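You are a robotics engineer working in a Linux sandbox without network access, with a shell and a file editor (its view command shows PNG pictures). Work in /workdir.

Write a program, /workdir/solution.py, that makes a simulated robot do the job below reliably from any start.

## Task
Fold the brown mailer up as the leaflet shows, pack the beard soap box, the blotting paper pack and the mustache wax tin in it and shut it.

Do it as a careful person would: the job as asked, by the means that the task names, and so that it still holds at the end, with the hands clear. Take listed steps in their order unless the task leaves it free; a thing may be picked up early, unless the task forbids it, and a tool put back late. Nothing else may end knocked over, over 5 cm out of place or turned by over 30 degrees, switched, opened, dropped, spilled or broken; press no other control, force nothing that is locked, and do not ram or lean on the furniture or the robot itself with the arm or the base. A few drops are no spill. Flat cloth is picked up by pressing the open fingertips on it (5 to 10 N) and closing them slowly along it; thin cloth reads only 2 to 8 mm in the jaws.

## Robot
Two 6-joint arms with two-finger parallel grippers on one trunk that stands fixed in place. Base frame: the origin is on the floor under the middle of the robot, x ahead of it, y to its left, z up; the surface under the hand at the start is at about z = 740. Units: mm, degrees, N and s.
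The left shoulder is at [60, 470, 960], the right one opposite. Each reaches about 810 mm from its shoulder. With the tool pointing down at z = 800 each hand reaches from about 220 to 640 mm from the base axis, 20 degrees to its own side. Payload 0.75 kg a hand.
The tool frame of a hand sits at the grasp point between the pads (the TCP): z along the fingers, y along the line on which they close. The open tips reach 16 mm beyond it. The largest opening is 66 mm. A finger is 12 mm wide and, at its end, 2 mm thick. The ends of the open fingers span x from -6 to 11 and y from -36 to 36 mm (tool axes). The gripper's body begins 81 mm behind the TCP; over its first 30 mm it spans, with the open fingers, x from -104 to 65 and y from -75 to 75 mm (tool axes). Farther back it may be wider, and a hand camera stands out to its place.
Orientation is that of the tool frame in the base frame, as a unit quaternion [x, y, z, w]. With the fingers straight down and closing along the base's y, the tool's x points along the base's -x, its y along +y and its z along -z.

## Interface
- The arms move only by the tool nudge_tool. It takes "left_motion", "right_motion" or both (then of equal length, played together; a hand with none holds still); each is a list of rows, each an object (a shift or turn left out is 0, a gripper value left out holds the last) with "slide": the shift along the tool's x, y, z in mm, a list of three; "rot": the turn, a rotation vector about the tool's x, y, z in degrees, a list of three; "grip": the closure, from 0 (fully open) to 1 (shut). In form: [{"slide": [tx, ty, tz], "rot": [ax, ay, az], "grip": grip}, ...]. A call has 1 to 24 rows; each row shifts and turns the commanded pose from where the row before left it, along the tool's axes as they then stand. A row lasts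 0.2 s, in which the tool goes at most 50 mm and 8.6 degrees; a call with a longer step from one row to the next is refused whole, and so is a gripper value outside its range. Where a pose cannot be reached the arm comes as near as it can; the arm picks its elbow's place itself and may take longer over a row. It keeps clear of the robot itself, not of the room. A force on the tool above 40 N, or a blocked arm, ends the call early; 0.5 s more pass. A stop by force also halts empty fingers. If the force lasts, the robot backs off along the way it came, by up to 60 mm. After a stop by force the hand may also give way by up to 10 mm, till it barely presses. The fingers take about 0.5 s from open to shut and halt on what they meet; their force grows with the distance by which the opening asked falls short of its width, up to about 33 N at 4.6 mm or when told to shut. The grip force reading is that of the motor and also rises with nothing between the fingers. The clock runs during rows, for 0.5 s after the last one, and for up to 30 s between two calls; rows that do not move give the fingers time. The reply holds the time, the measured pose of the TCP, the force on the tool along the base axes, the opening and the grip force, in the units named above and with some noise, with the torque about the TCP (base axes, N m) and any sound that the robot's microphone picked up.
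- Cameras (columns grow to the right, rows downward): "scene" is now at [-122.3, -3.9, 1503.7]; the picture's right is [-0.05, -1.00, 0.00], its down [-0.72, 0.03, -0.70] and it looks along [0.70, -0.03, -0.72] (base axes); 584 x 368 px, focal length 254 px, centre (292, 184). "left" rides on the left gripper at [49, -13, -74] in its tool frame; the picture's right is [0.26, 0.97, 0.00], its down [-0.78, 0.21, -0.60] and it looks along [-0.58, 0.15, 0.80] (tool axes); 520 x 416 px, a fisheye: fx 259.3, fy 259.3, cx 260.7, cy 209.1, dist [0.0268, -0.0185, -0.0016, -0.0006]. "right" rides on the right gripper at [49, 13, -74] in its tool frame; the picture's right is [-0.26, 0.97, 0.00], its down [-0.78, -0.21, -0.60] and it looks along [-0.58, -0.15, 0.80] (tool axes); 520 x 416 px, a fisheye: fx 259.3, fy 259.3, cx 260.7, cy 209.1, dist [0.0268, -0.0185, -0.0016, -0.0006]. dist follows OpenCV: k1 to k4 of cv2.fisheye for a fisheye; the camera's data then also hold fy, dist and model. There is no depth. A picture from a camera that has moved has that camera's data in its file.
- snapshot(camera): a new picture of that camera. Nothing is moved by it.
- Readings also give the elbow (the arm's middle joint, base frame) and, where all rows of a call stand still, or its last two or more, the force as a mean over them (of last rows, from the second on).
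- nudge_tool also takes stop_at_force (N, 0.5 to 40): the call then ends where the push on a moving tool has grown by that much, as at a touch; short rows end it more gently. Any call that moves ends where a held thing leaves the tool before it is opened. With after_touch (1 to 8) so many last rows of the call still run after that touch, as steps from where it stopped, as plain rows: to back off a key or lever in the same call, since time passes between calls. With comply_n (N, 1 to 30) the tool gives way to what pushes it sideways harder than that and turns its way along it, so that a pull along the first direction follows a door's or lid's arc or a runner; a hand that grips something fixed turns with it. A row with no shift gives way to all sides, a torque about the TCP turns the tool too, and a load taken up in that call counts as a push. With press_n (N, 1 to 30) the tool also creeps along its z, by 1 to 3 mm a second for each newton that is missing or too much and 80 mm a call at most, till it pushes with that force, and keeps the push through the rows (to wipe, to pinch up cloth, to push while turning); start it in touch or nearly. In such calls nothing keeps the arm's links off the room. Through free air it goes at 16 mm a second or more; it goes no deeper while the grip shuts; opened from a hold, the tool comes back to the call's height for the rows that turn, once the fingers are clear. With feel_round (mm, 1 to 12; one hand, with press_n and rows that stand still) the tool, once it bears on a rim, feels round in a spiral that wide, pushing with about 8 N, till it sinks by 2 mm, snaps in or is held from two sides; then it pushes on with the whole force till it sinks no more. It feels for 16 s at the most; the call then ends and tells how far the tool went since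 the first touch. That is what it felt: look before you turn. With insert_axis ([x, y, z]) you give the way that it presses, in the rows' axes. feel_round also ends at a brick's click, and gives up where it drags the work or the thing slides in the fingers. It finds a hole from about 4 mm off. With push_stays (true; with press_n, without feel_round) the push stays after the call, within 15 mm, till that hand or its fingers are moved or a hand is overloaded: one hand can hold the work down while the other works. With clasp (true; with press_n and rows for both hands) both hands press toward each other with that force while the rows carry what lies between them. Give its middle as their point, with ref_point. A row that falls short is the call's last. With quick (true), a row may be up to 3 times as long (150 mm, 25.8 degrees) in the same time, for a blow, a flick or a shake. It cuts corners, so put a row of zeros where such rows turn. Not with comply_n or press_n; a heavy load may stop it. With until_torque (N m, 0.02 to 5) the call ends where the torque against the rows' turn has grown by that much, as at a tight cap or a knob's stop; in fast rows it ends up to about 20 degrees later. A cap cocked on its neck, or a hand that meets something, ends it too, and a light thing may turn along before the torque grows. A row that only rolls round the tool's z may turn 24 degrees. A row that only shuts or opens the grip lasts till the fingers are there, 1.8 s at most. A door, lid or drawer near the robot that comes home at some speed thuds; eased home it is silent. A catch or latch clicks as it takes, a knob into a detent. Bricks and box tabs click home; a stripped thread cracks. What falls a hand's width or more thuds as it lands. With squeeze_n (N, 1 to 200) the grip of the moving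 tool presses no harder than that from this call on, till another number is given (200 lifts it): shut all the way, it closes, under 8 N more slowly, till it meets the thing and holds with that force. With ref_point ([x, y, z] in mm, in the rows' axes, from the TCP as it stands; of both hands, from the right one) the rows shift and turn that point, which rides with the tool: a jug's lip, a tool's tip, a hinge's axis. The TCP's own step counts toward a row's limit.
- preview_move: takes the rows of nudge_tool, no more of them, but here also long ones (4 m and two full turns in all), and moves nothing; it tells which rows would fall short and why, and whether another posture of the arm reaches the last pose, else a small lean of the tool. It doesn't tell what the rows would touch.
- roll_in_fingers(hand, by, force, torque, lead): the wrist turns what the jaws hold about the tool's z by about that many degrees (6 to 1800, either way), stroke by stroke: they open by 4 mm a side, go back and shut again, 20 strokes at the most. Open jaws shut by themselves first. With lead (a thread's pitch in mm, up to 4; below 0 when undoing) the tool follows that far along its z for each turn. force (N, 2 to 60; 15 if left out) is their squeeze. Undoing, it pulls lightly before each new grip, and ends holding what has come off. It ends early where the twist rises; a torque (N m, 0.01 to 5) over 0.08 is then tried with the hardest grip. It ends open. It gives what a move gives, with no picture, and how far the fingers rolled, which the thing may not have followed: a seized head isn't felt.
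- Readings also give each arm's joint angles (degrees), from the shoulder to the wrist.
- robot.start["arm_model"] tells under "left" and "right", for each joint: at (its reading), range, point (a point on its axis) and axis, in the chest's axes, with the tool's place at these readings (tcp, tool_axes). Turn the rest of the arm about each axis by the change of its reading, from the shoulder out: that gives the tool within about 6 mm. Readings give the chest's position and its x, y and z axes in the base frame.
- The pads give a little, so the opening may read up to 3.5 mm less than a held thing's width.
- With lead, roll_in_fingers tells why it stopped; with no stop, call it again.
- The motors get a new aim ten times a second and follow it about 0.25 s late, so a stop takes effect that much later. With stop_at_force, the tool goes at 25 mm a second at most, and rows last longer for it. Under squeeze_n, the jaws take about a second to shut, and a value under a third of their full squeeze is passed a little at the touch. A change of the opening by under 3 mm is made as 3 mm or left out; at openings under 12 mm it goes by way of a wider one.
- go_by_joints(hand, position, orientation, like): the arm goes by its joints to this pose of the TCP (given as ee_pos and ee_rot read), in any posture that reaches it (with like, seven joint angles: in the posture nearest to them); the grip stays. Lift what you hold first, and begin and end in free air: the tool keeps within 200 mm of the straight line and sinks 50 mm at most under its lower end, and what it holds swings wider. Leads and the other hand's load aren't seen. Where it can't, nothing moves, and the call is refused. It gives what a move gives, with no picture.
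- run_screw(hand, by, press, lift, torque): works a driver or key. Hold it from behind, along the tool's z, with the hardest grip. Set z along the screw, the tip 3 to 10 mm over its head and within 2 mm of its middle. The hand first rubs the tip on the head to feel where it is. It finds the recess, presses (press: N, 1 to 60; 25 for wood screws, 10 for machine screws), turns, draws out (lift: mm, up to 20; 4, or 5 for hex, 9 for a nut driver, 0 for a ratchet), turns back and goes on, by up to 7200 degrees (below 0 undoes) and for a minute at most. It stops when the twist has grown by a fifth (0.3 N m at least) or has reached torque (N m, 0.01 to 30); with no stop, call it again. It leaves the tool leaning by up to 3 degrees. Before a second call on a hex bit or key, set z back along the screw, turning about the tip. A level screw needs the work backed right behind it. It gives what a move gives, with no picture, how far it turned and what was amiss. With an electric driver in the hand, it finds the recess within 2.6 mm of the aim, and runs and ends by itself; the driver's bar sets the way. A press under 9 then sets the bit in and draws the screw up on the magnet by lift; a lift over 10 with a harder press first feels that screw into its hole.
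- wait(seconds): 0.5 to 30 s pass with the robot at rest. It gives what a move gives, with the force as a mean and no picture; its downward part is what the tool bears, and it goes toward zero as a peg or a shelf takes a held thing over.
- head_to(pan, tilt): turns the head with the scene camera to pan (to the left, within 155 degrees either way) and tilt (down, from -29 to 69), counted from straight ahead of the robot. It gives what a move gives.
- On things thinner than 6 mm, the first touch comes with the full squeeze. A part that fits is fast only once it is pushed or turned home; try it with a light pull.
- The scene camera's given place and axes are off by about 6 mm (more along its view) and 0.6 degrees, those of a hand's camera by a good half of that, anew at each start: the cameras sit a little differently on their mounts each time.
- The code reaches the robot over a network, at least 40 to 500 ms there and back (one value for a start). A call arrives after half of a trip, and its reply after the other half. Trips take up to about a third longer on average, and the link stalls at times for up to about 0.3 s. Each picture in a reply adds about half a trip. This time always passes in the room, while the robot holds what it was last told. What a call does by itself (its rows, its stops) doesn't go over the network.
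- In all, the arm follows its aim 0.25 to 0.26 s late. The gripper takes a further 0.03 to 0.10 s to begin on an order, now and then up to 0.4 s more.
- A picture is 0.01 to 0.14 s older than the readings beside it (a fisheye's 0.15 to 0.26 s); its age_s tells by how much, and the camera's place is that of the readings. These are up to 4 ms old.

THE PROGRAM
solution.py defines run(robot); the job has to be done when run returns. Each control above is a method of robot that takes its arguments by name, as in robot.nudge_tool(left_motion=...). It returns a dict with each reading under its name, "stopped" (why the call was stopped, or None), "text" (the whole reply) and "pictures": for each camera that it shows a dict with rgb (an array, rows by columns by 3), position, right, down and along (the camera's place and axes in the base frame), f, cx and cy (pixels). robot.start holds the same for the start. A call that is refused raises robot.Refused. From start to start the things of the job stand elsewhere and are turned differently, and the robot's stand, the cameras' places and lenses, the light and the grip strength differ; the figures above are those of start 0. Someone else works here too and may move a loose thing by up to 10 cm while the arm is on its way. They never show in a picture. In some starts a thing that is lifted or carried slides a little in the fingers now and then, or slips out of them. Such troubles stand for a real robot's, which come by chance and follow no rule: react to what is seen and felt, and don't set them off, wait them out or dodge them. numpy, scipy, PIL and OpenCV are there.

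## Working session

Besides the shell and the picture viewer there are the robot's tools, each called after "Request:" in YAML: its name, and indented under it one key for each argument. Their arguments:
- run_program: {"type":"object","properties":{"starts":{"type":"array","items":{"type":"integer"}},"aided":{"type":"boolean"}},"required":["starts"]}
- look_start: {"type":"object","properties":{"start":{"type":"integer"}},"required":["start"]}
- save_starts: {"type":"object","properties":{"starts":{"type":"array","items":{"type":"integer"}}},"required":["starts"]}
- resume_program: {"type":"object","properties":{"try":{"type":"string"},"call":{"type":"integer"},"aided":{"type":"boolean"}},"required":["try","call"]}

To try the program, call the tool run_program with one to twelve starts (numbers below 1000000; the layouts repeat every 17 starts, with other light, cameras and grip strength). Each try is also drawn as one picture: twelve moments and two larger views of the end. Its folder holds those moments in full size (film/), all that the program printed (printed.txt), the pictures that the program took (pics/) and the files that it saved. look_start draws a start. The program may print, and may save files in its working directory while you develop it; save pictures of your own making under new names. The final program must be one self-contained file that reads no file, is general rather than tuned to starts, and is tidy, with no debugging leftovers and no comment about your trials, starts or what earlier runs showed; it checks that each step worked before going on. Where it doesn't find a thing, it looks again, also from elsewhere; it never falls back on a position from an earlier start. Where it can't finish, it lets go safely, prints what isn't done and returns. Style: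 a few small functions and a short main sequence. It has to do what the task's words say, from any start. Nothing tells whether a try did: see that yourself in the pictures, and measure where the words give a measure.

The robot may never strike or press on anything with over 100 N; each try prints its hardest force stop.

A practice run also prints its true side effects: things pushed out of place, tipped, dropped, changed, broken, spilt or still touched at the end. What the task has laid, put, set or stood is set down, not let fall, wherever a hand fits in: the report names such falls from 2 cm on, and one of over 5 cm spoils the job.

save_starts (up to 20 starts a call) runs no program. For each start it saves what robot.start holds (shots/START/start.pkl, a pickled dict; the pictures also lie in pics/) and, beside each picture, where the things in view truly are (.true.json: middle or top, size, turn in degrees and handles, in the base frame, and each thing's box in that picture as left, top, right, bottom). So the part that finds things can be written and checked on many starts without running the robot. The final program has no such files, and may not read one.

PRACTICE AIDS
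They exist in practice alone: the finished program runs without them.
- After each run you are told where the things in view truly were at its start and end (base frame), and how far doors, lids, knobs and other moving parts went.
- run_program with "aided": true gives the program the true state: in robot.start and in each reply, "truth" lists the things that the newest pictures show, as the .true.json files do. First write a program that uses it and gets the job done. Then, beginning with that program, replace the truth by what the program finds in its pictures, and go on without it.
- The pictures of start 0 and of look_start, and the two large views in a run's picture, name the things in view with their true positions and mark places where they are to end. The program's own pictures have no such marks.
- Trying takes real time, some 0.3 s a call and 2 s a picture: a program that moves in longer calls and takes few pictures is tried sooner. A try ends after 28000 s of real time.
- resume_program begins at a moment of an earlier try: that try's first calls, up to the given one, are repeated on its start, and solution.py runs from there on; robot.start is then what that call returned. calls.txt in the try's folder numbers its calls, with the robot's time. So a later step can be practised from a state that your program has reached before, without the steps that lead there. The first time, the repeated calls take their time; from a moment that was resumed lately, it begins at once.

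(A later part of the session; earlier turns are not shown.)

```bash
cd /workdir; export OMP_NUM_THREADS=1 OPENBLAS_NUM_THREADS=1; python3 dev/sum.py 51 | sed 's/a move was stopped: stopped in row//g; s/the force on the tool passed its limit at/F/g; s/(the readings are fr[^*]*//g; s/ | bring:  ([^)]*)//g; s/cal | clear//; s/ [LR][fb]e-*[0-9]*//g; s/\*\*PRINT/**/g; s/ | fold:[^|*]*/ f/g' | cut -c1-1100
```

```text
30 (L13):  | lift: B22 lid13 | lift: B12 | lift: B7 | **ERR ['main:1833', 'job:1706', 'fold_up:1670', 'achieve:1656'] Unfinished('could not lift the lid')**
31 (L14): cal | ** clear the bench: the mustache wax tin is not in the fingers** | clear | ** lift the lid:  3 (right hand): F 40 N ** | lift | lift: B32 lid6 | ** raise the front wall: a move was stopped: out of reach** | raise: B29 | raise: F93 | raise: F84 B91 f| fold: | raise: Lo48 Lt8 Li9 | squared: B85 | rolled: Lo90 Lt99 Li52 | roll: B88 lid3 Lt80 Li99 c2 | seat: Lt89 Li90 | raise: Ro48 Rt8 Ri10 | squared | rolled: Ro90 Rt99 Ri54 | roll: Rt80 Ri99 c2 | seat: Rt89 Ri90 | pack:  (4,50,12) | pack:  (1,-47,11) | pack:  (5,-1,11) f| fold: Lw95 f| shut: B91 lid91 tuck88
33 (L16):  | lift: B32 | raise: F94 | raise: F81 B93 f| fold: | raise: Lo48 Lt8 Li10 | squared: B88 | rolled: Lo90 Lt99 Li50 | roll: Lt80 Li99 c2 | seat: Lt90 Li90 | raise: Ro49 Rt13 Ri5 | squared | rolled: Ro90 Rt99 Ri52 | roll: Rt80 Ri99 c2 | seat: Rt89 Ri91 | pack:  (4,47,12) | pack:  (-1,-52,11) | pack:  (2,1,11) f| fold: Lw93 f| shut: B91 lid91 tuck88
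38 (L4):  | lift: B29 lid13 Lw4 | raise: F93 | raise: F83 B92 lid10 f| fold: | raise: Lo48 Lt9 Li10 | squared: B86 | rolled: Lo90 Lt99 Li53 | roll: lid6 Lt81 Li98 Lw1 c2 | seat: Lt92 Li88 | raise: B88 Ro48 Ri12 | squared | rolled: Ro90 Rt99 Ri48 | roll: Rt81 Ri98 c2 | seat: Rt91 Ri88 | pack:  (1,46,12) | pack:  (3,-47,11) | pack:  (-0,-2,11) | fold f| ** fold the left wing: the front wall is not between the fingers** f| ** fold the right wing: the front wall is not between the fingers** f| ** shut the lid: a fingertip met nothing where it should have** | shut | **ERR ['main:1833', 'job:1711', 'shut:1696', 'achieve:1656'] Unfinished('could not shut the lid')**
39 (L5): cal | ** clear the bench:  4 (right hand): the held thing left the tool; the commanded pose is now the measured one** | clear | clear | lift: B32 lid7 | raise: F93 | raise: F81 B92 lid3 f| fold: B82 | raise: Lo48 Lt8 Li11 | squared: B88 | rolled: Lo90 Lt99 Li51 | roll: Lt80 Li99 c2 | seat: Lt95 Li85 | raise: Ro49 Rt9 Ri10 | squared | rolled: Ro90 Rt99 Ri50 | roll: Rt80 Ri99 c2 | seat: Rt94 Ri86 | pack:  (-1,49,12) | pack:  (6,-46,11) | pack:  (3,-3,11) f| fold: lid-0 Lw93 f| shut: B91 lid91 tuck88 Lt92
41 (L7):  | lift: B33 lid7 | bring: B30 (363,10,1) | raise: F93 | raise: F80 B92 f| fold: B80 | raise: Lo48 Lt16 Li6 | squared: B86 | rolled: Lo90 Lt99 Li51 | roll: Lt81 Li99 c2 | seat: Lt89 Li91 | raise: Ro48 Ri14 | squared | rolled: Ro89 Rt98 Ri52 | roll: B89 lid3 Rt82 Ri98 c2 | seat: Rt91 Ri88 | pack:  (6,47,12) | pack:  (4,-47,11) | pack:  (3,-0,11) f| fold: Lw95 f| shut: lid91 tuck88
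42 (L8):  | lift: lid12 | lift: B10 | lift: B6 | **ERR ['main:1833', 'job:1706', 'fold_up:1670', 'achieve:1656'] Unfinished('could not lift the lid')**
43 (L9):  | ** lift the lid:  3 (right hand): F 40 N ** | lift | ** lift the lid:  3 (right hand): F 40 N ** | lift | lift: B33 lid4 | bring: B30 (364,8,1) | raise: F93 | raise: F84 B91 f| fold: | raise: Lo49 Lt8 Li10 | squared: B86 | rolled: Lo90 Lt99 Li51 | roll: Lt82 Li97 c2 | seat: Lt89 Li90 | raise: B88 Ro48 Ri14 | squared | rolled: Ro90 Rt99 Ri51 | roll: Rt81 Ri98 c2 | seat: Rt88 Ri91 | pack:  (4,44,12) | pack:  (2,-50,11) | pack:  (6,-3,11) f| fold: Lw94 f| shut: lid77 tuck100 | **ERR ['main:1833', 'job:1711', 'shut:1696', 'achieve:1656'] Unfinished('could not shut the lid')**
44 (L10):  | lift: B32 lid8 | raise: F92 B29 | raise: F86 B91 f| fold: | raise: Lo48 Lt9 Li8 | squared: B85 | rolled: Lo90 Lt99 Li53 | roll: B88 lid4 Lt81 Li98 c2 | seat: Lt90 Li90 | raise: Ro48 Ri12 | squared | rolled: Ro90 Rt99 Ri52 | roll: Rt80 Ri99 c2 | seat: Rt92 Ri88 | pack:  (4,48,12) | ** pack the mustache wax tin:  4 (right hand): the held thing left the tool; the commanded pose is now the measur** | pack:  (64,-373,8) | pack:  (1,-52,11) | pack:  (2,-3,11) f| fold: Lw95 f| shut: lid79 tuck99 | **ERR ['main:1833', 'job:1711', 'shut:1696', 'achieve:1656'] Unfinished('could not shut the lid')**
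46 (L12):  | lift: B31 lid12 Lw3 | bring: B29 (355,11,1) | raise: F92 | raise: B90 f| fold: | raise: F89 Lo48 Lt8 Li9 | squared: B83 | rolled: Lo90 Lt96 Li52 | roll: B88 lid8 Lt81 Li98 c2 | seat: Lt89 Li91 | raise: Ro48 Rt4 Ri10 | squared | rolled: Ro90 Rt99 Ri50 | roll: Rt81 Ri98 c2 | seat: lid12 | pack:  (-0,50,12) | ** pack the mustache wax tin:  12 (right hand): the held thing left the tool; the commanded pose is now the measu** | pack:  (20,-134,8) | ** pack the mustache wax tin: no hand gets at the mustache wax tin** | pack:  (20,-134,8) | ** pack the mustache wax tin: no hand gets at the mustache wax tin** | pack:  (20,-134,8) | ** pack the mustache wax tin: no hand gets at the mustache wax tin** | pack:  (20,-134,8) | ** pack the mustache wax tin: no hand gets at the mustache wax tin** | pack:  (20,-134,8) | ** pack the mustache wax tin: no hand gets at the mustache wax tin** | pack:  (20,-134,8) | **ERR ['main:1833', 'job:1710', 'achieve:1656'] Unfinished('could not pack the mustache wax tin')**
```

```bash
cd /workdir; for s in 30 42 38 46 41 33; do echo == $s; dev/seg 51 $s 'bring the blank to 278' 'lift the lid' | grep -v -E "want \[181 104|shares|T bring" | head -6| cut -d']' -f2- ; done; echo; dev/seg 51 43 'bring the blank to 278' 'lift the lid' | head -8
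```

```text
== 30
 1 -1 1 | want [164 104  73] off [-35.1 -26.1  -3.2] gap 66 F [ 4 -2 -2] [-6 -3 19]
 1 -1 1 | want [185 106  26] off [1.3 0.  1.5] gap 66 F [-3  3  2] [ 1  2 16]
 slip 0
 14 18 11 | want [164 104  73] off [-8.8 -3.1 -0.4] gap 66 F [11  4  2] [-10  -5  20]
 0 12 1 | want [185 106  25] off [-0.  -1.7 -0.3] gap 66 F [-2  3  1] [ 1  2 17]
 32 33 8 | want [120 104 117] off [-11.6  -7.9  -3. ] gap 66 F [ 4 -3 -2] [-2  0 14]
== 42
 0 -1 -0 | want [164 104  73] off [-34.2 -25.2  -2.8] gap 66 F [ 3 -3 -2] [-5 -2 17]
 0 -1 -0 | want [185 106  25] off [ 0.3 -1.3  1.1] gap 66 F [-4  2  1] [ 1  2 16]
 slip 0
 0 0 -0 | want [164 104  73] off [-47.9 -34.6  -3.1] gap 66 F [ 3 -4 -1] [-7 -1 14]
 0 0 -0 | want [185 106  25] off [-0.6  0.7 -0.4] gap 66 F [-3  2  1] [ 1  3 13]
 slip 3
== 38
 1 -1 -0 | want [164 104  74] off [-34.1 -28.9  -2.5] gap 66 F [ 5 -4 -2] [-7 -3 18]
 1 -1 -0 | want [185 106  26] off [ 0.5 -0.7  1.9] gap 66 F [-3  2  2] [ 0  2 16]
 slip 0
 0 -0 -0 | want [164 104  73] off [-45.5 -37.6  -3.2] gap 66 F [ 4 -4  0] [-7 -3 19]
 0 -0 -0 | want [185 106  26] off [ 0.3 -0.3  0.9] gap 66 F [-4  2  1] [ 1  5 15]
 slip 3
== 46
 -0 0 1 | want [164 104  74] off [-38.2 -30.6  -3.7] gap 65 F [ 3 -4 -1] [-6 -3 14]
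 -0 -0 1 | want [185 106  26] off [ 0.7 -0.5  0.3] gap 65 F [-2  3  0] [ 0  2 13]
 slip 0
 12 21 13 | want [164 104  74] off [-4.5  3.1  0.5] gap 66 F [11  5  2] [-9 -5 17]
 -0 7 0 | want [185 106  26] off [ 1.  -1.   0.9] gap 65 F [-3  2  0] [-2  1 14]
 35 28 14 | want [120 104 117] off [-6.5 -1.8 -3. ] gap 66 F [ 4 -2 -4] [-3 -2 16]
== 41
 1 -1 -0 | want [164 104  73] off [-36.1 -26.5  -3.1] gap 66 F [ 3 -2 -2] [-6 -2 18]
 1 -1 -0 | want [185 106  25] off [-0.6 -1.1 -0.7] gap 66 F [-4  3  1] [ 0 -2 17]
 slip 0
 14 16 13 | want [164 104  72] off [-6.6 -0.  -0.7] gap 66 F [11  5  1] [-8 -6 19]
 0 3 1 | want [185 106  25] off [-0.8  0.2  0.9] gap 66 F [-3  3  1] [ 0  0 18]
 38 18 10 | want [120 104 116] off [-2.9 -2.3  1.5] gap 66 F [ 6 -2  1] [-3 -2 17]
== 33
 15 15 12 | want [164 104  73] off [-4.9  0.8 -1.1] gap 66 F [9 2 0] [-7 -5 19]
 0 -0 -0 | want [185 106  25] off [0.8 0.4 1.1] gap 66 F [-4  2  1] [-1  0 18]
 40 14 9 | want [120 104 117] off [ 0.6 -0.8  5.4] gap 66 F [ 7 -2  3] [-4 -4 18]
 68 14 8 | want [ 53 104 132] off [ 0.6 -1.9  6.4] gap 66 F [ 4 -1  4] [-2 -1 18]
 33 1 1 | want [146 104  98] off [3.4 2.1 1.8] gap 66 F [-2  3  1] [-1  1 18]
 T lift the lid

[27] T bring the blank to 278
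[29] shares 0.82 0.9 err [-0.3  0.4 -0.6]
[30] 0 -0 0 | want [181 104   4] off [ 0.2 -0.7 -0.5] gap 66 F [ 3 -2 -2] [ 2  2 19]
[30] 0 -0 0 | want [181 104   4] off [-0.9  1.1 -0.5] gap 66 F [ 6 -2  4] [ 1  4 15]
[30] 0 -0 -0 | want [181 104   4] off [-2.   1.1  0.2] gap 66 F [12  3  0] [-8 -6 25]
[30] PRINT lift the lid: a move was stopped: stopped in row 3 (right hand): the force on the tool passed its limit at 40 N (the readings are from after the stop); the comException ignored on flushing sys.stdout:
BrokenPipeError: [Errno 32] Broken pipe
Exception ignored on flushing sys.stdout:
BrokenPipeError: [Errno 32] Broken pipe
```

```bash
cd /workdir; for s in 43 44 41; do echo == $s; dev/seg 51 $s 'fold the right wing' 'shut the lid' | tail -12 | cut -d']' -f2- ; done
```

```text
== 43
 91 16 119 94 95 90 | want [ 18  30 143] off [-6.2 -0.1 -3.2] gap 41 F [ 2 -2  0] [-1  2 15]
 - 28 116 94 95 90 | want [  1  30 128] off [-3.3 -0.2  2.6] gap 41 F [ 2 -3  6] [ 0  3 14]
 - 44 114 94 95 90 | want [-11  30 109] off [-4.3 -0.   2.6] gap 45 F [ 0 -1  6] [ 1  2 14]
 - 53 116 94 95 90 | want [-16  30  96] off [-3.   0.1  3.1] gap 47 F [ 0 -1  5] [ 1  2 14]
 - 69 114 94 95 90 | want [-18  30  87] off [-4.6  0.2 -4.8] gap 51 F [-3  0  8] [ 2  4 13]
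 - 78 104 94 95 90 | want [-21  30  78] off [-4.3  0.4 -4.7] gap 55 F [-2 -1  8] [ 1  1 13]
 - 78 99 94 95 90 | want [-29  30  78] off [ 1.7  0.7 -1.5] gap 66 F [0 0 4] [ 0  2 14]
 - 78 99 94 95 90 | want [-31  30  72] off [3.2 0.5 4.5] gap 66 F [-2  4 17] [ 2  3 12]
 - 79 99 94 95 90 | want [-32  30  65] off [ 4.4  0.1 10.4] gap 65 F [-5  9 30] [ 1  4 12]
 - 79 98 94 96 90 | want [-32  30  64] off [ 4.7  0.5 11.1] gap 65 F [-5  7 31] [ 1  3 13]
 shares 0.89 0.9 0.92 err [ 0.5 -2.1 -0.4] right top 95(90) right inner 85(90) tuck 100(89)
 T shut the lid
== 44
 91 16 117 95 96 90 | want [ 18  30 143] off [-5.8 -0.1 -0.5] gap 40 F [ 3 -2  3] [-2 -1 16]
 - 30 116 95 96 90 | want [  1  30 128] off [-4.2  0.2  2.3] gap 40 F [ 3 -2  5] [-2 -1 16]
 - 45 114 95 96 90 | want [-11  30 109] off [-5.   0.4  2.2] gap 44 F [ 0 -2  5] [-3 -1 15]
 - 54 117 95 96 90 | want [-16  30  96] off [-3.2  1.5  2.3] gap 46 F [ 2 -3  3] [-1 -1 14]
 - 68 114 95 96 90 | want [-18  30  87] off [-4.7  2.2 -3.7] gap 50 F [-2  0  8] [ 0  0 15]
 - 78 103 95 96 90 | want [-21  30  78] off [-4.8  2.1 -4.3] gap 54 F [-3  0  9] [ 2  0 15]
 - 78 99 95 95 90 | want [-29  30  78] off [ 1.5  2.3 -1.7] gap 66 F [1 0 6] [-2 -2 14]
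 - 78 99 95 96 90 | want [-31  30  72] off [3.  1.8 4.6] gap 66 F [-1  4 17] [-1 -2 14]
 - 79 99 95 96 90 | want [-32  30  65] off [ 4.5  1.3 10.7] gap 65 F [-6 10 28] [-2  0 16]
 - 79 98 95 96 90 | want [-32  30  64] off [ 4.6  1.6 10.9] gap 66 F [-3  6 32] [ 0  0 14]
 shares 0.92 0.93 0.92 err [ 3.6 -0.3 -0.6] tuck 99(91)
 T shut the lid
== 41
 91 15 115 95 95 90 | want [ 18  30 143] off [-4.7  0.3  1.3] gap 41 F [ 3 -2  4] [-2  0 15]
 - 28 114 95 95 90 | want [  1  30 128] off [-2.5  0.1  4.1] gap 41 F [ 2 -2  5] [-3 -1 16]
 - 44 113 95 95 90 | want [-11  30 109] off [-3.9 -0.9  3. ] gap 45 F [ 0 -2  7] [-1  1 14]
 - 53 114 95 95 90 | want [-16  30  96] off [-3.6 -0.5  3.6] gap 46 F [-1 -2  6] [ 0  0 16]
 - 68 114 95 95 90 | want [-18  30  87] off [-3.3  0.3 -3.1] gap 50 F [-4  0  8] [ 1  0 16]
 - 78 102 95 95 90 | want [-21  30  78] off [-3.6  0.4 -4.3] gap 54 F [-2 -1  6] [ 1  2 16]
 - 81 98 95 95 90 | want [-29  30  78] off [ 0.8  3.6 -3.7] gap 66 F [-1  1  3] [ 0  1 15]
 - 89 91 95 95 89 | want [-31  30  72] off [ 0.7  4.5 -4.5] gap 66 F [ 1 -2  4] [ 1  1 14]
 - 91 88 95 95 89 | want [-32  30  65] off [ 0.7  4.7 -0.9] gap 66 F [ 0  1 14] [ 2  2 13]
 - 91 88 95 95 89 | want [-32  30  64] off [ 1.1  4.6 -0.2] gap 66 F [-2  5 22] [ 2  2 13]
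 shares 0.87 0.92 0.91 err [ 0.9 -0.7 -0. ] right inner 85(90)
 T shut the lid
```

```bash
cd /workdir; ls; ls src dev; wc -l src/*; cat src/00_head.py src/30_model.py
```

```text
dev
pics
runs
shots
solution.py
src
src_ctx6
src_ctx7
src_ctx8
src_ctx9
start0
dev:
build.py
cal1.pkl
cal1.py
cal2.py
cal3.py
cal4.pkl
cal4.py
cal5.py
calls.py
d.py
dd
de
df
dfull.py
dry.py
e1.py
e10.py
e11.py
e12.py
e13.py
e14.py
e15.py
e16.py
e17.py
e18.py
e19.py
e2.py
e20.py
e21.py
e22.py
e3.py
e4.py
e5.py
e6.py
e7.py
e8.py
e9.py
e_cal.py
ed.py
fing.py
full.py
geo.py
kin.py
lib.py
lib0.py
mosaic.png
mosaic.py
moves.py
neg.py
ov.py
poses004.pkl
rec.py
seg
series.py
show.py
ss
sum.py
sv.py
tr.py
true_poses.npy
view.py

src:
00_head.py
10_kin.py
30_model.py
40_vision.py
50_belief.py
52_survey.py
55_things.py
60_rig.py
65_hand.py
70_setup.py
80_steps.py
85_pack.py
88_main.py
   73 src/00_head.py
   60 src/10_kin.py
  110 src/30_model.py
  157 src/40_vision.py
  157 src/50_belief.py
   84 src/52_survey.py
   56 src/55_things.py
  221 src/60_rig.py
  106 src/65_hand.py
   43 src/70_setup.py
  382 src/80_steps.py
  183 src/85_pack.py
   81 src/88_main.py
 1713 total
"""Fold a roll-end mailer with two hands, pack three things in it and shut it."""
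import re

import cv2
import numpy as np
from scipy.ndimage import map_coordinates
from scipy.optimize import least_squares
from scipy.spatial.transform import Rotation

TABLE = 740.0
SIDE = {"left": 1, "right": -1}
OTHER = {"left": "right", "right": "left"}
UP = np.array([0.0, 0.0, 1.0])


class Unfinished(Exception):
    """A step could not be done."""


# ---------------------------------------------------------------- geometry

def turn(axis, degrees):
    x, y, z = np.asarray(axis, float) / np.linalg.norm(axis)
    k = np.array([[0, -z, y], [z, 0, -x], [-y, x, 0]])
    a = np.radians(degrees)
    return np.eye(3) + np.sin(a) * k + (1 - np.cos(a)) * k @ k


def rx(a):
    return turn((1, 0, 0), a)


def ry(a):
    return turn((0, 1, 0), a)


def rz(a):
    return turn((0, 0, 1), a)


def pose(rot=None, pos=(0, 0, 0)):
    t = np.eye(4)
    t[:3, :3] = np.eye(3) if rot is None else rot
    t[:3, 3] = pos
    return t


def inv(t):
    return pose(t[:3, :3].T, -t[:3, :3].T @ t[:3, 3])


def apply(t, points):
    return np.asarray(points, float) @ t[:3, :3].T + t[:3, 3]


def rotvec(rot):
    return Rotation.from_matrix(rot).as_rotvec(degrees=True)


def small_pose(x):
    """The pose of a shift x[:3] and a rotation vector x[3:]."""
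    return pose(Rotation.from_rotvec(x[3:], degrees=True).as_matrix(), x[:3])


def unit(v):
    v = np.asarray(v, float)
    return v / (np.linalg.norm(v, axis=-1, keepdims=True) + 1e-12)


def wrap(degrees):
    return (degrees + 180) % 360 - 180


# ---------------------------------------------------------------- the mailer's shape
# The mailer's frame lies in the middle of its floor: u (x) toward the lid, v (y) to the left.

CARD = 2.8
FLOOR_U, FLOOR_V, WALL = 56.5, 93.3, 62.9
EAR_V, WING_V, LID = 89.9, 81.9, 109.6


def both_sides(half):
    return half + [(u, -v) for u, v in reversed(half)]


def flat_panels():
    """name: (parent, a point of the hinge, its axis, the outline in the flat blank)."""
    panels = {
        "floor": (None, (0, 0), (0, 1), [(-56.5, 93.3), (56.5, 93.3), (56.5, -93.3), (-56.5, -93.3)]),
        "front": ("floor", (-FLOOR_U, 0), (0, 1),
                  both_sides([(-109.4, 0.1), (-112.3, 7.1), (-119.4, 10), (-119.4, 89.9), (-56.5, 89.9)])),
        "back": ("floor", (FLOOR_U, 0), (0, -1), both_sides([(119.4, 89.9), (56.5, 89.9)])),
        "lid": ("back", (119.4, 0), (0, -1), both_sides([(229, 81.9), (119.4, 81.9)])),
        "tuck": ("lid", (229, 0), (0, -1),
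                 both_sides([(286.5, 59), (284.5, 68), (278, 75), (268, 77.3), (229, 77.3)])),
    }
    ear = [(60, 89.9), (60.3, 138.5), (63.5, 142), (102, 142), (116, 117.5), (117.3, 89.9)]
    wing = [(121.5, 81.9), (125.3, 96), (135, 110), (150, 124), (168.5, 135.8), (204.5, 135.8), (224, 81.9)]
    for hand, s in SIDE.items():
        for name, parent, v, outline in (
                ("outer", "floor", FLOOR_V, [(-58.3, 93.3), (-58.3, 156.2), (58.3, 156.2), (58.3, 93.3)]),
                ("top", hand + " outer", 156.2, [(-54.3, 156.2), (-54.3, 163.1), (54.3, 163.1), (54.3, 156.2)]),
                ("inner", hand + " top", 163.1, [(-54.2, 163.1), (-51.2, 225.3), (51.2, 225.3), (54.2, 163.1)]),
                ("front ear", "front", EAR_V, [(-a, b) for a, b in ear]),
                ("back ear", "back", EAR_V, ear),
                ("wing", "lid", WING_V, wing)):
            panels[f"{hand} {name}"] = (parent, (0, s * v), (s, 0), [(a, s * b) for a, b in outline])
    return panels


PANELS = flat_panels()
NAMES = list(PANELS)
HINGES = NAMES[1:]
CORNERS = [np.array([(u, v, 0) for u, v in PANELS[name][3]]) for name in NAMES]
SLOTS = [[(a * u, s * v) for u, v in ((18, 84.2), (42.3, 84.2), (42.3, 89), (18, 89))]
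         for a in (1, -1) for s in (1, -1)]


def fold(angles):
    """The pose of each panel (flat coordinates to the mailer's frame) at these hinge angles."""
    poses = {"floor": np.eye(4)}
    for name in HINGES:
        parent, point, axis, _ = PANELS[name]
        rot, point = turn((*axis, 0), angles.get(name, 0)), np.array([*point, 0.0])
        poses[name] = poses[parent] @ pose(rot, point - rot @ point)
    return poses


def panel_map():
    """The flat blank as a picture of panel numbers, a pixel to half a millimetre."""
    image = np.full((1000, 1200), 255, np.uint8)
    for k, outline in [(k, PANELS[n][3]) for k, n in enumerate(NAMES)] + [(255, s) for s in SLOTS]:
        cv2.fillPoly(image, [np.round((np.array(outline) + (300, 250)) * 16).astype(np.int32)], k, shift=3)
    return image


PANEL_MAP = panel_map()


def panel_at(points):
    cols, rows = np.round((points[..., :2] + (300, 250)) * 2).astype(int).T
    return PANEL_MAP[np.clip(rows, 0, 999), np.clip(cols, 0, 1199)].T


def depths(k, panel, origin, rays):
    """How far each ray goes before it meets panel number k at this pose."""
    back = inv(panel)
    o, d = apply(back, origin), rays @ back[:3, :3].T
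    t = np.clip((np.sign(o[2]) * CARD / 2 - o[2]) / (d[:, 2] + 1e-12), -1, 2000)
    return np.where((t > 0) & (panel_at(o + d * t[:, None]) == k), t, np.inf)


def nearest(distances):
    """The number of the first panel on each ray (255: none)."""
    return np.where(np.isfinite(np.min(distances, 0)), np.argmin(distances, 0), 255)


def cast(poses, origin, rays):
    return nearest([depths(k, poses[name], origin, rays) for k, name in enumerate(NAMES)])


def edge_samples(step=4.0):
    """Points on the cut edges and creases: panel, place, outward direction, and the panel beyond."""
    rows = []
    for k, outline in [(k, PANELS[n][3]) for k, n in enumerate(NAMES)] + [(0, s) for s in SLOTS]:
        outline = np.array(outline, float)
        for a, b in zip(outline, np.roll(outline, -1, 0)):
            length = np.linalg.norm(b - a)
            normal = unit([b[1] - a[1], a[0] - b[0]])
            if panel_at((a + b) / 2 + normal * 1.2) == k:
                normal = -normal
            count = int((length - 2) / step)
            for t in (np.arange(count) + 1) / (count + 1):
                point = a + (b - a) * t
                rows.append((k, *point, *normal, panel_at(point + normal)))
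    rows = np.array(rows)
    flat = np.zeros((len(rows), 1))
    return rows[:, 0].astype(int), np.hstack([rows[:, 1:3], flat]), np.hstack([rows[:, 3:5], flat]), rows[:, 5]


EDGE_PANEL, EDGE_POINT, EDGE_OUT, EDGE_BEYOND = edge_samples()
```

```bash
cd /workdir; cat src/60_rig.py src/65_hand.py
```

```text
# ---------------------------------------------------------------- moving the arms

TIP = np.array([3.0, 0.0, 16.2])
OPENING = 66.0
STIFFNESS = np.radians([70.0, 265.0, 220.0, 28.0, 70.0, 10.0])
FRICTION = np.array([0.13, 0.85, 0.48, 0.14, 0.2, 0.22])
SAG = np.array([[0, 0, 0, 0], [-0.28, 2.33, 0.34, -0.17], [0, -0.34, 1.39, 0.25],
                [0, 0, 1.52, 1.38], [0, 0, -1.45, 0.82], [0, 0, 0, 1.04]])


def sag(hand, q):
    """How far its own weight pulls each joint from its aim."""
    points, axes, tool = chain(hand, q)
    masses = [points[2], points[3], tool[:3, 3], apply(tool, (-100, 0, 0))]
    return sum(SAG[:, k] * (np.cross(axes, m - points) @ -UP) / 1000 for k, m in enumerate(masses))


class Way:
    """A waypoint: the tool's true pose, the opening, and the force with which the fingertips push."""

    def __init__(self, tool, gap=0.0, force=(0, 0, 0)):
        self.tool, self.gap, self.force = tool, gap, np.array(force, float)

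    def toward(self, other, t):
        rot = self.tool[:3, :3] @ Rotation.from_rotvec(t * rotvec(self.tool[:3, :3].T @ other.tool[:3, :3]), degrees=True).as_matrix()
        tip = (1 - t) * apply(self.tool, TIP) + t * apply(other.tool, TIP)
        return Way(pose(rot, tip - rot @ TIP), (1 - t) * self.gap + t * other.gap, (1 - t) * self.force + t * other.force)

    def shifted(self, shift, gap=None, force=(0, 0, 0)):
        return Way(pose(None, shift) @ self.tool, self.gap if gap is None else gap, force)


class Arm:
    """What one arm was last told, and how to make its soft joints go where they should."""

    def __init__(self, hand, belief, reply):
        self.hand, self.belief = hand, belief
        self.read(reply)
        self.restart(self.resting(), OPENING)

    def resting(self):
        """The command that holds the arm where it is, which is what a stop leaves it with."""
        return forward(self.hand, self.q - sag(self.hand, self.q))

    def restart(self, command, gap):
        self.command, self.way = command, Way(self.tool(), gap)
        self.aim, self.heading, self.trim = self.q.copy(), np.zeros(6), np.zeros(6)

    def read(self, reply):
        rot = Rotation.from_quat(reply[self.hand + "_ee_rot"]).as_matrix()
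        self.reading = pose(rot, reply[self.hand + "_ee_pos"])
        self.q = inverse(self.hand, self.reading)
        self.gap = reply[self.hand + "_finger_gap"]
        self.force = np.array(reply[self.hand + "_ft_force"])

    def tool(self):
        return self.belief.tool(self.hand, self.q)

    def tip(self, finger=0):
        return apply(self.tool(), TIP + (0, finger * self.gap / 2, 0))

    def plan(self, way):
        """The command for a waypoint, with the joints' sag, friction and give allowed for."""
        q = self.belief.joints(self.hand, way.tool)
        moved = np.abs(q - self.aim) > 0.04
        self.heading = np.where(moved, np.sign(q - self.aim), self.heading)
        self.aim, self.way = np.where(moved, q, self.aim), way
        push = torques(self.hand, q, TIP, way.force) / STIFFNESS
        command = forward(self.hand, np.clip(q - sag(self.hand, q) + FRICTION * self.heading + self.trim + push, *RANGE))
        return command, float(np.clip(1 - way.gap / OPENING, 0, 1))


def split(step, grip, count):
    """One step as so many rows."""
    spin, rows = rotvec(step[:3, :3]) / count, []
    for k in range(count):
        slide = Rotation.from_rotvec(-k * spin, degrees=True).apply(step[:3, 3] / count)
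        rows.append({"slide": slide.tolist(), "rot": spin.tolist(), "grip": grip})
    return rows


class Rig:
    """Both arms, the cameras and what is known of the mailer."""

    def __init__(self, robot):
        self.robot, self.belief = robot, Belief()
        self.arms = {hand: Arm(hand, self.belief, robot.start) for hand in SIDE}
        self.hands = {hand: Hand(self, hand) for hand in SIDE}
        self.clicks, self.carrying = 0, False

    def listen(self, reply):
        self.clicks += reply.get("heard", "").count("click")
        return reply

    def take(self, reply):
        self.reply = self.listen(reply)
        for arm in self.arms.values():
            arm.read(reply)

    def move(self, paths, step=20.0):
        """Take each hand named through its waypoints, at most `step` mm in a row."""
        plan = []
        for ways in zip(*paths.values()):
            starts = [self.arms[hand].way for hand in paths]
            count = max(self.row_count(a, b, step) for a, b in zip(starts, ways))
            for t in np.arange(1, count + 1) / count:
                plan.append({hand: self.arms[hand].plan(a.toward(b, t)) for hand, a, b in zip(paths, starts, ways)})
        for _ in range(4):
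            plan = self.play(plan)
            if not plan:
                return
        raise Unfinished("a move was stopped again and again")

    def play(self, plan):
        """Send commands as rows. Returns those that are left when a thing has slid off the fingers."""
        rows, origin = {hand: [] for hand in plan[0]}, []
        for k, commands in enumerate(plan):
            steps = {hand: inv(self.arms[hand].command) @ command for hand, (command, _) in commands.items()}
            parts = 1 + int(max(max(np.linalg.norm(s[:3, 3]) / 48, np.linalg.norm(rotvec(s[:3, :3])) / 8.3) for s in steps.values()))
            origin += [k] * parts
            for hand, (command, grip) in commands.items():
                rows[hand] += split(steps[hand], grip, parts)
                self.arms[hand].command = command
        size = int(np.ceil(len(origin) / np.ceil(len(origin) / 24)))
        for k in range(0, len(origin), size):
            self.take(self.robot.nudge_tool(**{hand + "_motion": r[k:k + size] for hand, r in rows.items()}))
            short = max(map(float, re.findall(r"short by ([\d.]+) mm", self.reply["text"])), default=0)
            stop = self.reply["stopped"] or "out of reach" * (short > 10)
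            if "left the tool" in stop and not self.carrying:
                for hand in rows:
                    self.arms[hand].command = self.arms[hand].resting()
                return plan[origin[k + int(re.search(r"row (\d+)", stop).group(1)) - 1]:]
            if stop:
                for hand in rows:
                    self.arms[hand].restart(self.arms[hand].resting(), self.arms[hand].way.gap)
                raise Unfinished(f"a move was stopped: {stop}")
        return []

    @staticmethod
    def row_count(a, b, step):
        shift = np.linalg.norm(apply(a.tool, TIP) - apply(b.tool, TIP))
        spin = np.linalg.norm(rotvec(a.tool[:3, :3].T @ b.tool[:3, :3]))
        return 1 + int(max(shift / step, spin / min(7, 0.6 * step), np.linalg.norm(a.force - b.force) / 3))

    def go(self, hand, *ways, step=20.0):
        self.move({hand: list(ways)}, step)

    def settle(self, hand, tolerance=0.7):
        """Work off what is left between a free hand and its waypoint."""
        arm = self.arms[hand]
        for _ in range(3):
            if np.linalg.norm(arm.tip() - apply(arm.way.tool, TIP)) < tolerance:
                break
            miss = self.belief.joints(hand, arm.way.tool) - arm.q
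            arm.trim += np.where(miss * arm.heading > 0, 0.7, 0.4) * miss
            arm.aim = arm.q.copy()
            self.go(hand, arm.way, arm.way)

    def jump(self, hand, tool):
        """A long move in free air, by the joints."""
        arm = self.arms[hand]
        q = self.belief.joints(hand, tool)
        arm.command = forward(hand, q - sag(hand, q))
        self.take(self.robot.go_by_joints(hand=hand, position=arm.command[:3, 3].tolist(),
                                          orientation=Rotation.from_matrix(arm.command[:3, :3]).as_quat().tolist(),
                                          like=np.insert(q, 2, 0).tolist()))
        arm.restart(arm.command, arm.way.gap)

    def swing(self, hand, way):
        """A move in free air, straight in the joints."""
        start, end = (self.belief.joints(hand, w.tool) for w in (self.arms[hand].way, way))
        self.arms[hand].trim[:] = 0
        count = 1 + int(max(np.abs(end - start) * (2, 2, 2, 1, 1, 1)) / 7)
        self.go(hand, *[Way(self.belief.tool(hand, q), way.gap) for q in np.linspace(start, end, count + 1)[1:]], step=45)

    def feel(self, hand, way, force, direction=-UP, reach=12.0, step=0.7):
        """Creep on from a waypoint until something pushes back with that force."""
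        arm = self.arms[hand]
        self.go(hand, way.shifted(-2 * direction), way, step=3)
        idle = min(-arm.force @ direction, 4.0)
        for depth in np.arange(step, reach, step):
            self.go(hand, way.shifted(depth * direction))
            if -arm.force @ direction - idle > force:
                return
        raise Unfinished("a fingertip met nothing where it should have")

    def press(self, hand, force):
        """Bear down with a hand that touches, until it reads about that force."""
        arm = self.arms[hand]
        for _ in range(5):
            if abs(arm.force[2] - force) < 2:
                break
            self.go(hand, arm.way.shifted(0 * UP, force=arm.way.force - 0.5 * (force - arm.force[2]) * UP))

    def grip(self, hand, gap):
        """Move the fingers alone. Returns the opening that they reach."""
        arm = self.arms[hand]
        arm.way = arm.way.shifted(0 * UP, gap, arm.way.force)
        self.take(self.robot.nudge_tool(**{hand + "_motion": [{"grip": 1 - gap / OPENING}]}))
        return arm.gap

    def pause(self, seconds):
        self.take(self.robot.wait(seconds=seconds))

    def picture(self, camera):
        return Picture(self.listen(self.robot.snapshot(camera=camera))["pictures"][camera])

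    def look(self, camera, reaches=(12, 7, 4, 3)):
        return self.belief.update(camera, self.picture(camera), reaches)


def attitude(heading, lean=0.0, toward=0.0):
    """The tool pointing down with the camera's side toward `heading`, its wrist then leant toward an azimuth."""
    return turn(rz(toward) @ (0, 1, 0), lean) @ rz(heading + 180) @ ry(180)


def at(rot, point, gap=0.0, finger=0, force=(0, 0, 0)):
    """The waypoint with the middle between the fingertips (or one of them: +1, -1) at a point."""
    return Way(pose(rot, np.asarray(point, float) - rot @ (TIP + (0, finger * gap / 2, 0))), gap, force)


def home(hand):
    """Over the things beside the mailer."""
    return at(attitude(180), (350, 330 * SIDE[hand], 1000), OPENING)


def post(hand):
    """Beside the mailer, with the camera on it."""
    s = SIDE[hand]
    return at(attitude(90 * s, 30, 90 * s), (345, 10 + 215 * s, 970), OPENING)


class Hand:
    """An arm at work on the mailer. Places are given as for the left hand, in the mailer's frame.

    A stance is the heading of the hand's camera side, the wrist's lean and the azimuth that it leans to."""

    def __init__(self, rig, name):
        self.rig, self.name, self.arm, self.side = rig, name, rig.arms[name], SIDE[name]
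        self.mirror = np.array([1, self.side, 1])
        self.busy, self.way_out = False, None

    def way(self, point, stance, gap=0.0, finger=0, force=(0, 0, 0)):
        box, (heading, lean, toward) = self.rig.belief.box(), stance
        rot = box[:3, :3] @ attitude(heading * self.side, lean, toward * self.side)
        return at(rot, apply(box, point * self.mirror), gap, finger * self.side, self.along(force))

    def along(self, vector):
        return self.rig.belief.box()[:3, :3] @ (vector * self.mirror)

    def squared(self, heading, lean, toward):
        """The stance that stays the same to the robot however the mailer is turned."""
        askew = self.side * self.rig.belief.place()[2]
        return heading - askew, lean, toward - askew

    def tip(self, finger=0):
        return apply(inv(self.rig.belief.box()), self.arm.tip(finger * self.side)) * self.mirror

    def angles(self):
        """The hinge angles, named as for the left hand."""
        swap = {self.name: "left", OTHER[self.name]: "right"}
        return {" ".join(swap.get(word, word) for word in name.split()): angle
                for name, angle in self.rig.belief.angles().items()}

    def spot(self, panel, point, angles):
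        """Where a point of a panel, given in the flat blank, lies at these hinge angles."""
        return apply(fold(angles)[panel], point)

    def go(self, *ways, step=12.0):
        self.rig.go(self.name, *ways, step=step)

    def shift(self, vector, gap=None, step=20.0):
        self.go(self.arm.way.shifted(self.along(vector), gap), step=step)

    def swing(self, way):
        self.busy, self.way_out = True, None
        self.rig.swing(self.name, way)

    def leave(self, *shifts):
        """Stop pushing, let go and withdraw: by these shifts, the way it came, or back along the fingers."""
        self.shift((0, 0, 0))
        if self.arm.gap > self.arm.way.gap + 1.5:
            self.rig.grip(self.name, min(max(self.arm.gap + 8, 36), OPENING))
        for vector in shifts or self.way_out or ():
            self.shift(vector, step=np.linalg.norm(vector) / 4 + 2)
        if not shifts and not self.way_out:
            back = -50 * self.arm.way.tool[:3, 2]
            self.go(self.arm.way.shifted(back), self.arm.way.shifted(back + 50 * UP))
        self.rig.swing(self.name, post(self.name))
        self.rig.jump(self.name, post(self.name).tool)
        self.busy = False

    def land(self, point, stance, force, above=(0, 0, 60), height=1.4):
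        """Press down on a place of the card with the shut fingertips."""
        point = np.array([*point, height + 5.6])
        self.swing(self.way(point + above, stance))
        self.go(self.way(point + 4 * UP, stance), step=20)
        self.way_out = (0, 0, 10), above
        self.rig.feel(self.name, self.way(point, stance), 2.0)
        self.rig.press(self.name, force)

    def hold(self, point, stance, force, above=(0, 0, 60), height=1.4):
        self.land(point, stance, force, above, height)
        survey(self.rig)
        if np.linalg.norm(self.tip()[:2] - point) > 14:
            raise Unfinished("the mailer is not under the holding hand")

    def hold_ridge(self):
        self.hold((-25, 89), (0, 45, 90), 16, (0, 30, 50), 64.5)

    def clamp(self, force=10.0, place=36.0, lean=20.0):
        """Take the standing front wall between the fingers, bring the mailer to the bench and bear down on it."""
        belief, way = self.rig.belief, self.way(np.array([-FLOOR_U, place, 33]), (-90, lean, 90), 44)
        self.swing(way.shifted(self.along((-45, 10, 75))))
        self.go(way.shifted(self.along((-14, 0, 42))), way)
        self.way_out = (-12, 5, 45), (-35, 10, 35)
        self.rig.settle(self.name, 1.5)
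        if not 0.8 < self.rig.grip(self.name, 0) < 6:
            raise Unfinished("the front wall is not between the fingers")
        if not belief.near(BENCH, 12, 4):
            start = belief.box()
            belief.x[belief.PLACE] = BENCH
            self.go(Way(belief.box() @ inv(start) @ self.arm.way.tool), step=8)
        self.rig.press(self.name, force)
        survey(self.rig)
```

```bash
cd /workdir; cat src/70_setup.py src/88_main.py
```

```text
# ---------------------------------------------------------------- finding the mailer

def find_mailer(rig):
    """Find the flat blank from the head, turning it if need be."""
    belief = rig.belief
    for pan, tilt in ((0, 55), (12, 48), (-12, 62), (0, 55)):
        rig.take(rig.robot.head_to(pan=pan, tilt=tilt))
        scene = rig.picture("scene")
        place = find_blank(scene, belief.camera("scene", scene))
        if place is not None:
            belief.reset(belief.PLACE, place, (20, 20, 4))
            if belief.update("scene", scene, (7, 4, 3, 2)) > GOOD_FIT:
                return
    raise Unfinished("the mailer is nowhere to be seen")


def calibrate(rig):
    """Learn how the cameras sit and how the joints misread, from the fingers and from several views of the blank."""
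    belief = rig.belief
    for hand in SIDE:
        rig.jump(hand, home(hand).tool)
        belief.reset(belief.CAMERA[hand], *fit_fingers(rig.picture(hand), hand, rig.arms[hand].gap)[:2])
    find_mailer(rig)
    views = (180, 20, 90, (0, 40, 130)), (90, 35, 90, (10, 120, 90)), (150, 25, 30, (60, 20, 110))
    for hand, s in SIDE.items():
        good = 0
        for heading, lean, toward, shift in 2 * views:
            point = belief.box()[:3, 3] + np.multiply(shift, (1, s, 1))
            way = at(attitude(heading * s, lean, toward * s), np.maximum(point, (290, -np.inf, 0)), OPENING)
            while np.linalg.norm(apply(way.tool, (0, 0, -HAND)) - shoulder(hand)) > 570:
                way = way.shifted((-3, 10 * s, 0))
            rig.go(hand, way, way, step=40)
            if rig.look(hand, (28, 20, 12, 7, 4, 3)) > GOOD_FIT:
                good += 1
            else:
                say('view failed', hand, heading)
                rig.go(hand, home(hand), step=40)
                find_mailer(rig)
            if good == 3:
                break
        rig.go(hand, home(hand), step=40)


# ---------------------------------------------------------------- the job

def withdraw(rig):
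    """Both hands let go and stand back, the one that holds the mailer last."""
    rig.carrying = False
    for hand in sorted(rig.hands.values(), key=lambda hand: hand.way_out is not None):
        if hand.busy:
            hand.leave()


def achieve(rig, aim, step, done, goal=None, tries=3):
    """Do a step and look, until it shows to be done. The goal tells which hinges it moves, and to about where."""
    if skip(rig, aim): return
    for _ in range(tries):
        try:
            step()
        except Unfinished as trouble:
            print(f"{aim}: {trouble}")
        withdraw(rig)
        survey(rig, goal)
        mark(rig, aim, '')
        if done():
            return
    raise Unfinished(f"could not {aim}")


def folded(rig, least, *hinges):
    return lambda: all(rig.belief.angles()[name] > least for name in hinges)


def bring_to(rig, place):
    achieve(rig, f"bring the blank to {place[0]}", lambda: drag(rig, place), lambda: rig.belief.near(place, 12, 5), tries=4)


def fold_up(rig):
    left, right = rig.hands.values()
    bring_to(rig, NEAR)
    achieve(rig, "lift the lid", lambda: lift_lid(left, right), folded(rig, 25, "back"), {"back": 34, "lid": 2})
    bring_to(rig, BENCH)
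    achieve(rig, "raise the front wall", lambda: fold_front(left, right), folded(rig, 80, "front"),
            {"front": 92, "left front ear": -35, "right front ear": -35}, 4)
    achieve(rig, "raise the back wall", lambda: fold_back(left, right), folded(rig, 80, "back"),
            {"back": 95, "lid": 2, "front": 84, "left back ear": -30, "right back ear": -30})
    for hand, holder in ((right, left), (left, right)):
        ears = f"{hand.name} front ear", f"{hand.name} back ear"
        achieve(rig, f"fold in the {hand.name} ears", lambda: fold_ears(hand, holder), folded(rig, 65, *ears),
                {"front": 89, "back": 87, **dict.fromkeys(ears, 90)})
    for hand, holder in ((left, right), (right, left)):
        outer, top, inner, *ears = (f"{hand.name} {part}" for part in ("outer", "top", "inner", "front ear", "back ear"))
        achieve(rig, f"raise the {hand.name} wall", lambda: raise_side(hand, holder), folded(rig, 30, outer),
                {outer: 44, top: 10, inner: 10})
        achieve(rig, f"roll the {hand.name} wall", lambda: fold_side(hand, holder), folded(rig, 76, outer),
                {"front": 90, "back": 87, outer: 90, top: 85, inner: 92})
        rig.belief.expect(dict.fromkeys((outer, top, inner, *ears), 90), 1)
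        achieve(rig, f"seat the {hand.name} wall", lambda: seat_side(hand), lambda: rig.clicks >= (2 if hand is left else 4))


def shut(rig):
    left, right = rig.hands.values()
    achieve(rig, "fold the tuck flap", lambda: fold_tuck(left, right), folded(rig, 50, "tuck"), {"tuck": 66, "lid": 2})
    for hand, holder in ((left, right), (right, left)):
        wing = f"{hand.name} wing"
        achieve(rig, f"fold the {wing}", lambda: fold_wing(hand, holder), folded(rig, 85, wing), {wing: 95, "lid": 0})
    achieve(rig, "shut the lid", lambda: shut_lid(left, right), folded(rig, 85, "lid"), {"lid": 90, "tuck": 89}, 1)


def job(rig):
    if not skip(rig, 'cal'):
        calibrate(rig)
        for hand in SIDE:
            rig.swing(hand, post(hand))
        mark(rig, 'cal')
    achieve(rig, "clear the bench", lambda: clear_bench(rig), lambda: not in_the_way(rig)[0], tries=5)
    fold_up(rig)
    waiting = [SOAP, TIN, PAPER]
    while waiting:
        name = waiting.pop(0)
        achieve(rig, f"pack the {name}", lambda: pack(rig, name, waiting), lambda: packed(rig, name), tries=6)
    shut(rig)
```

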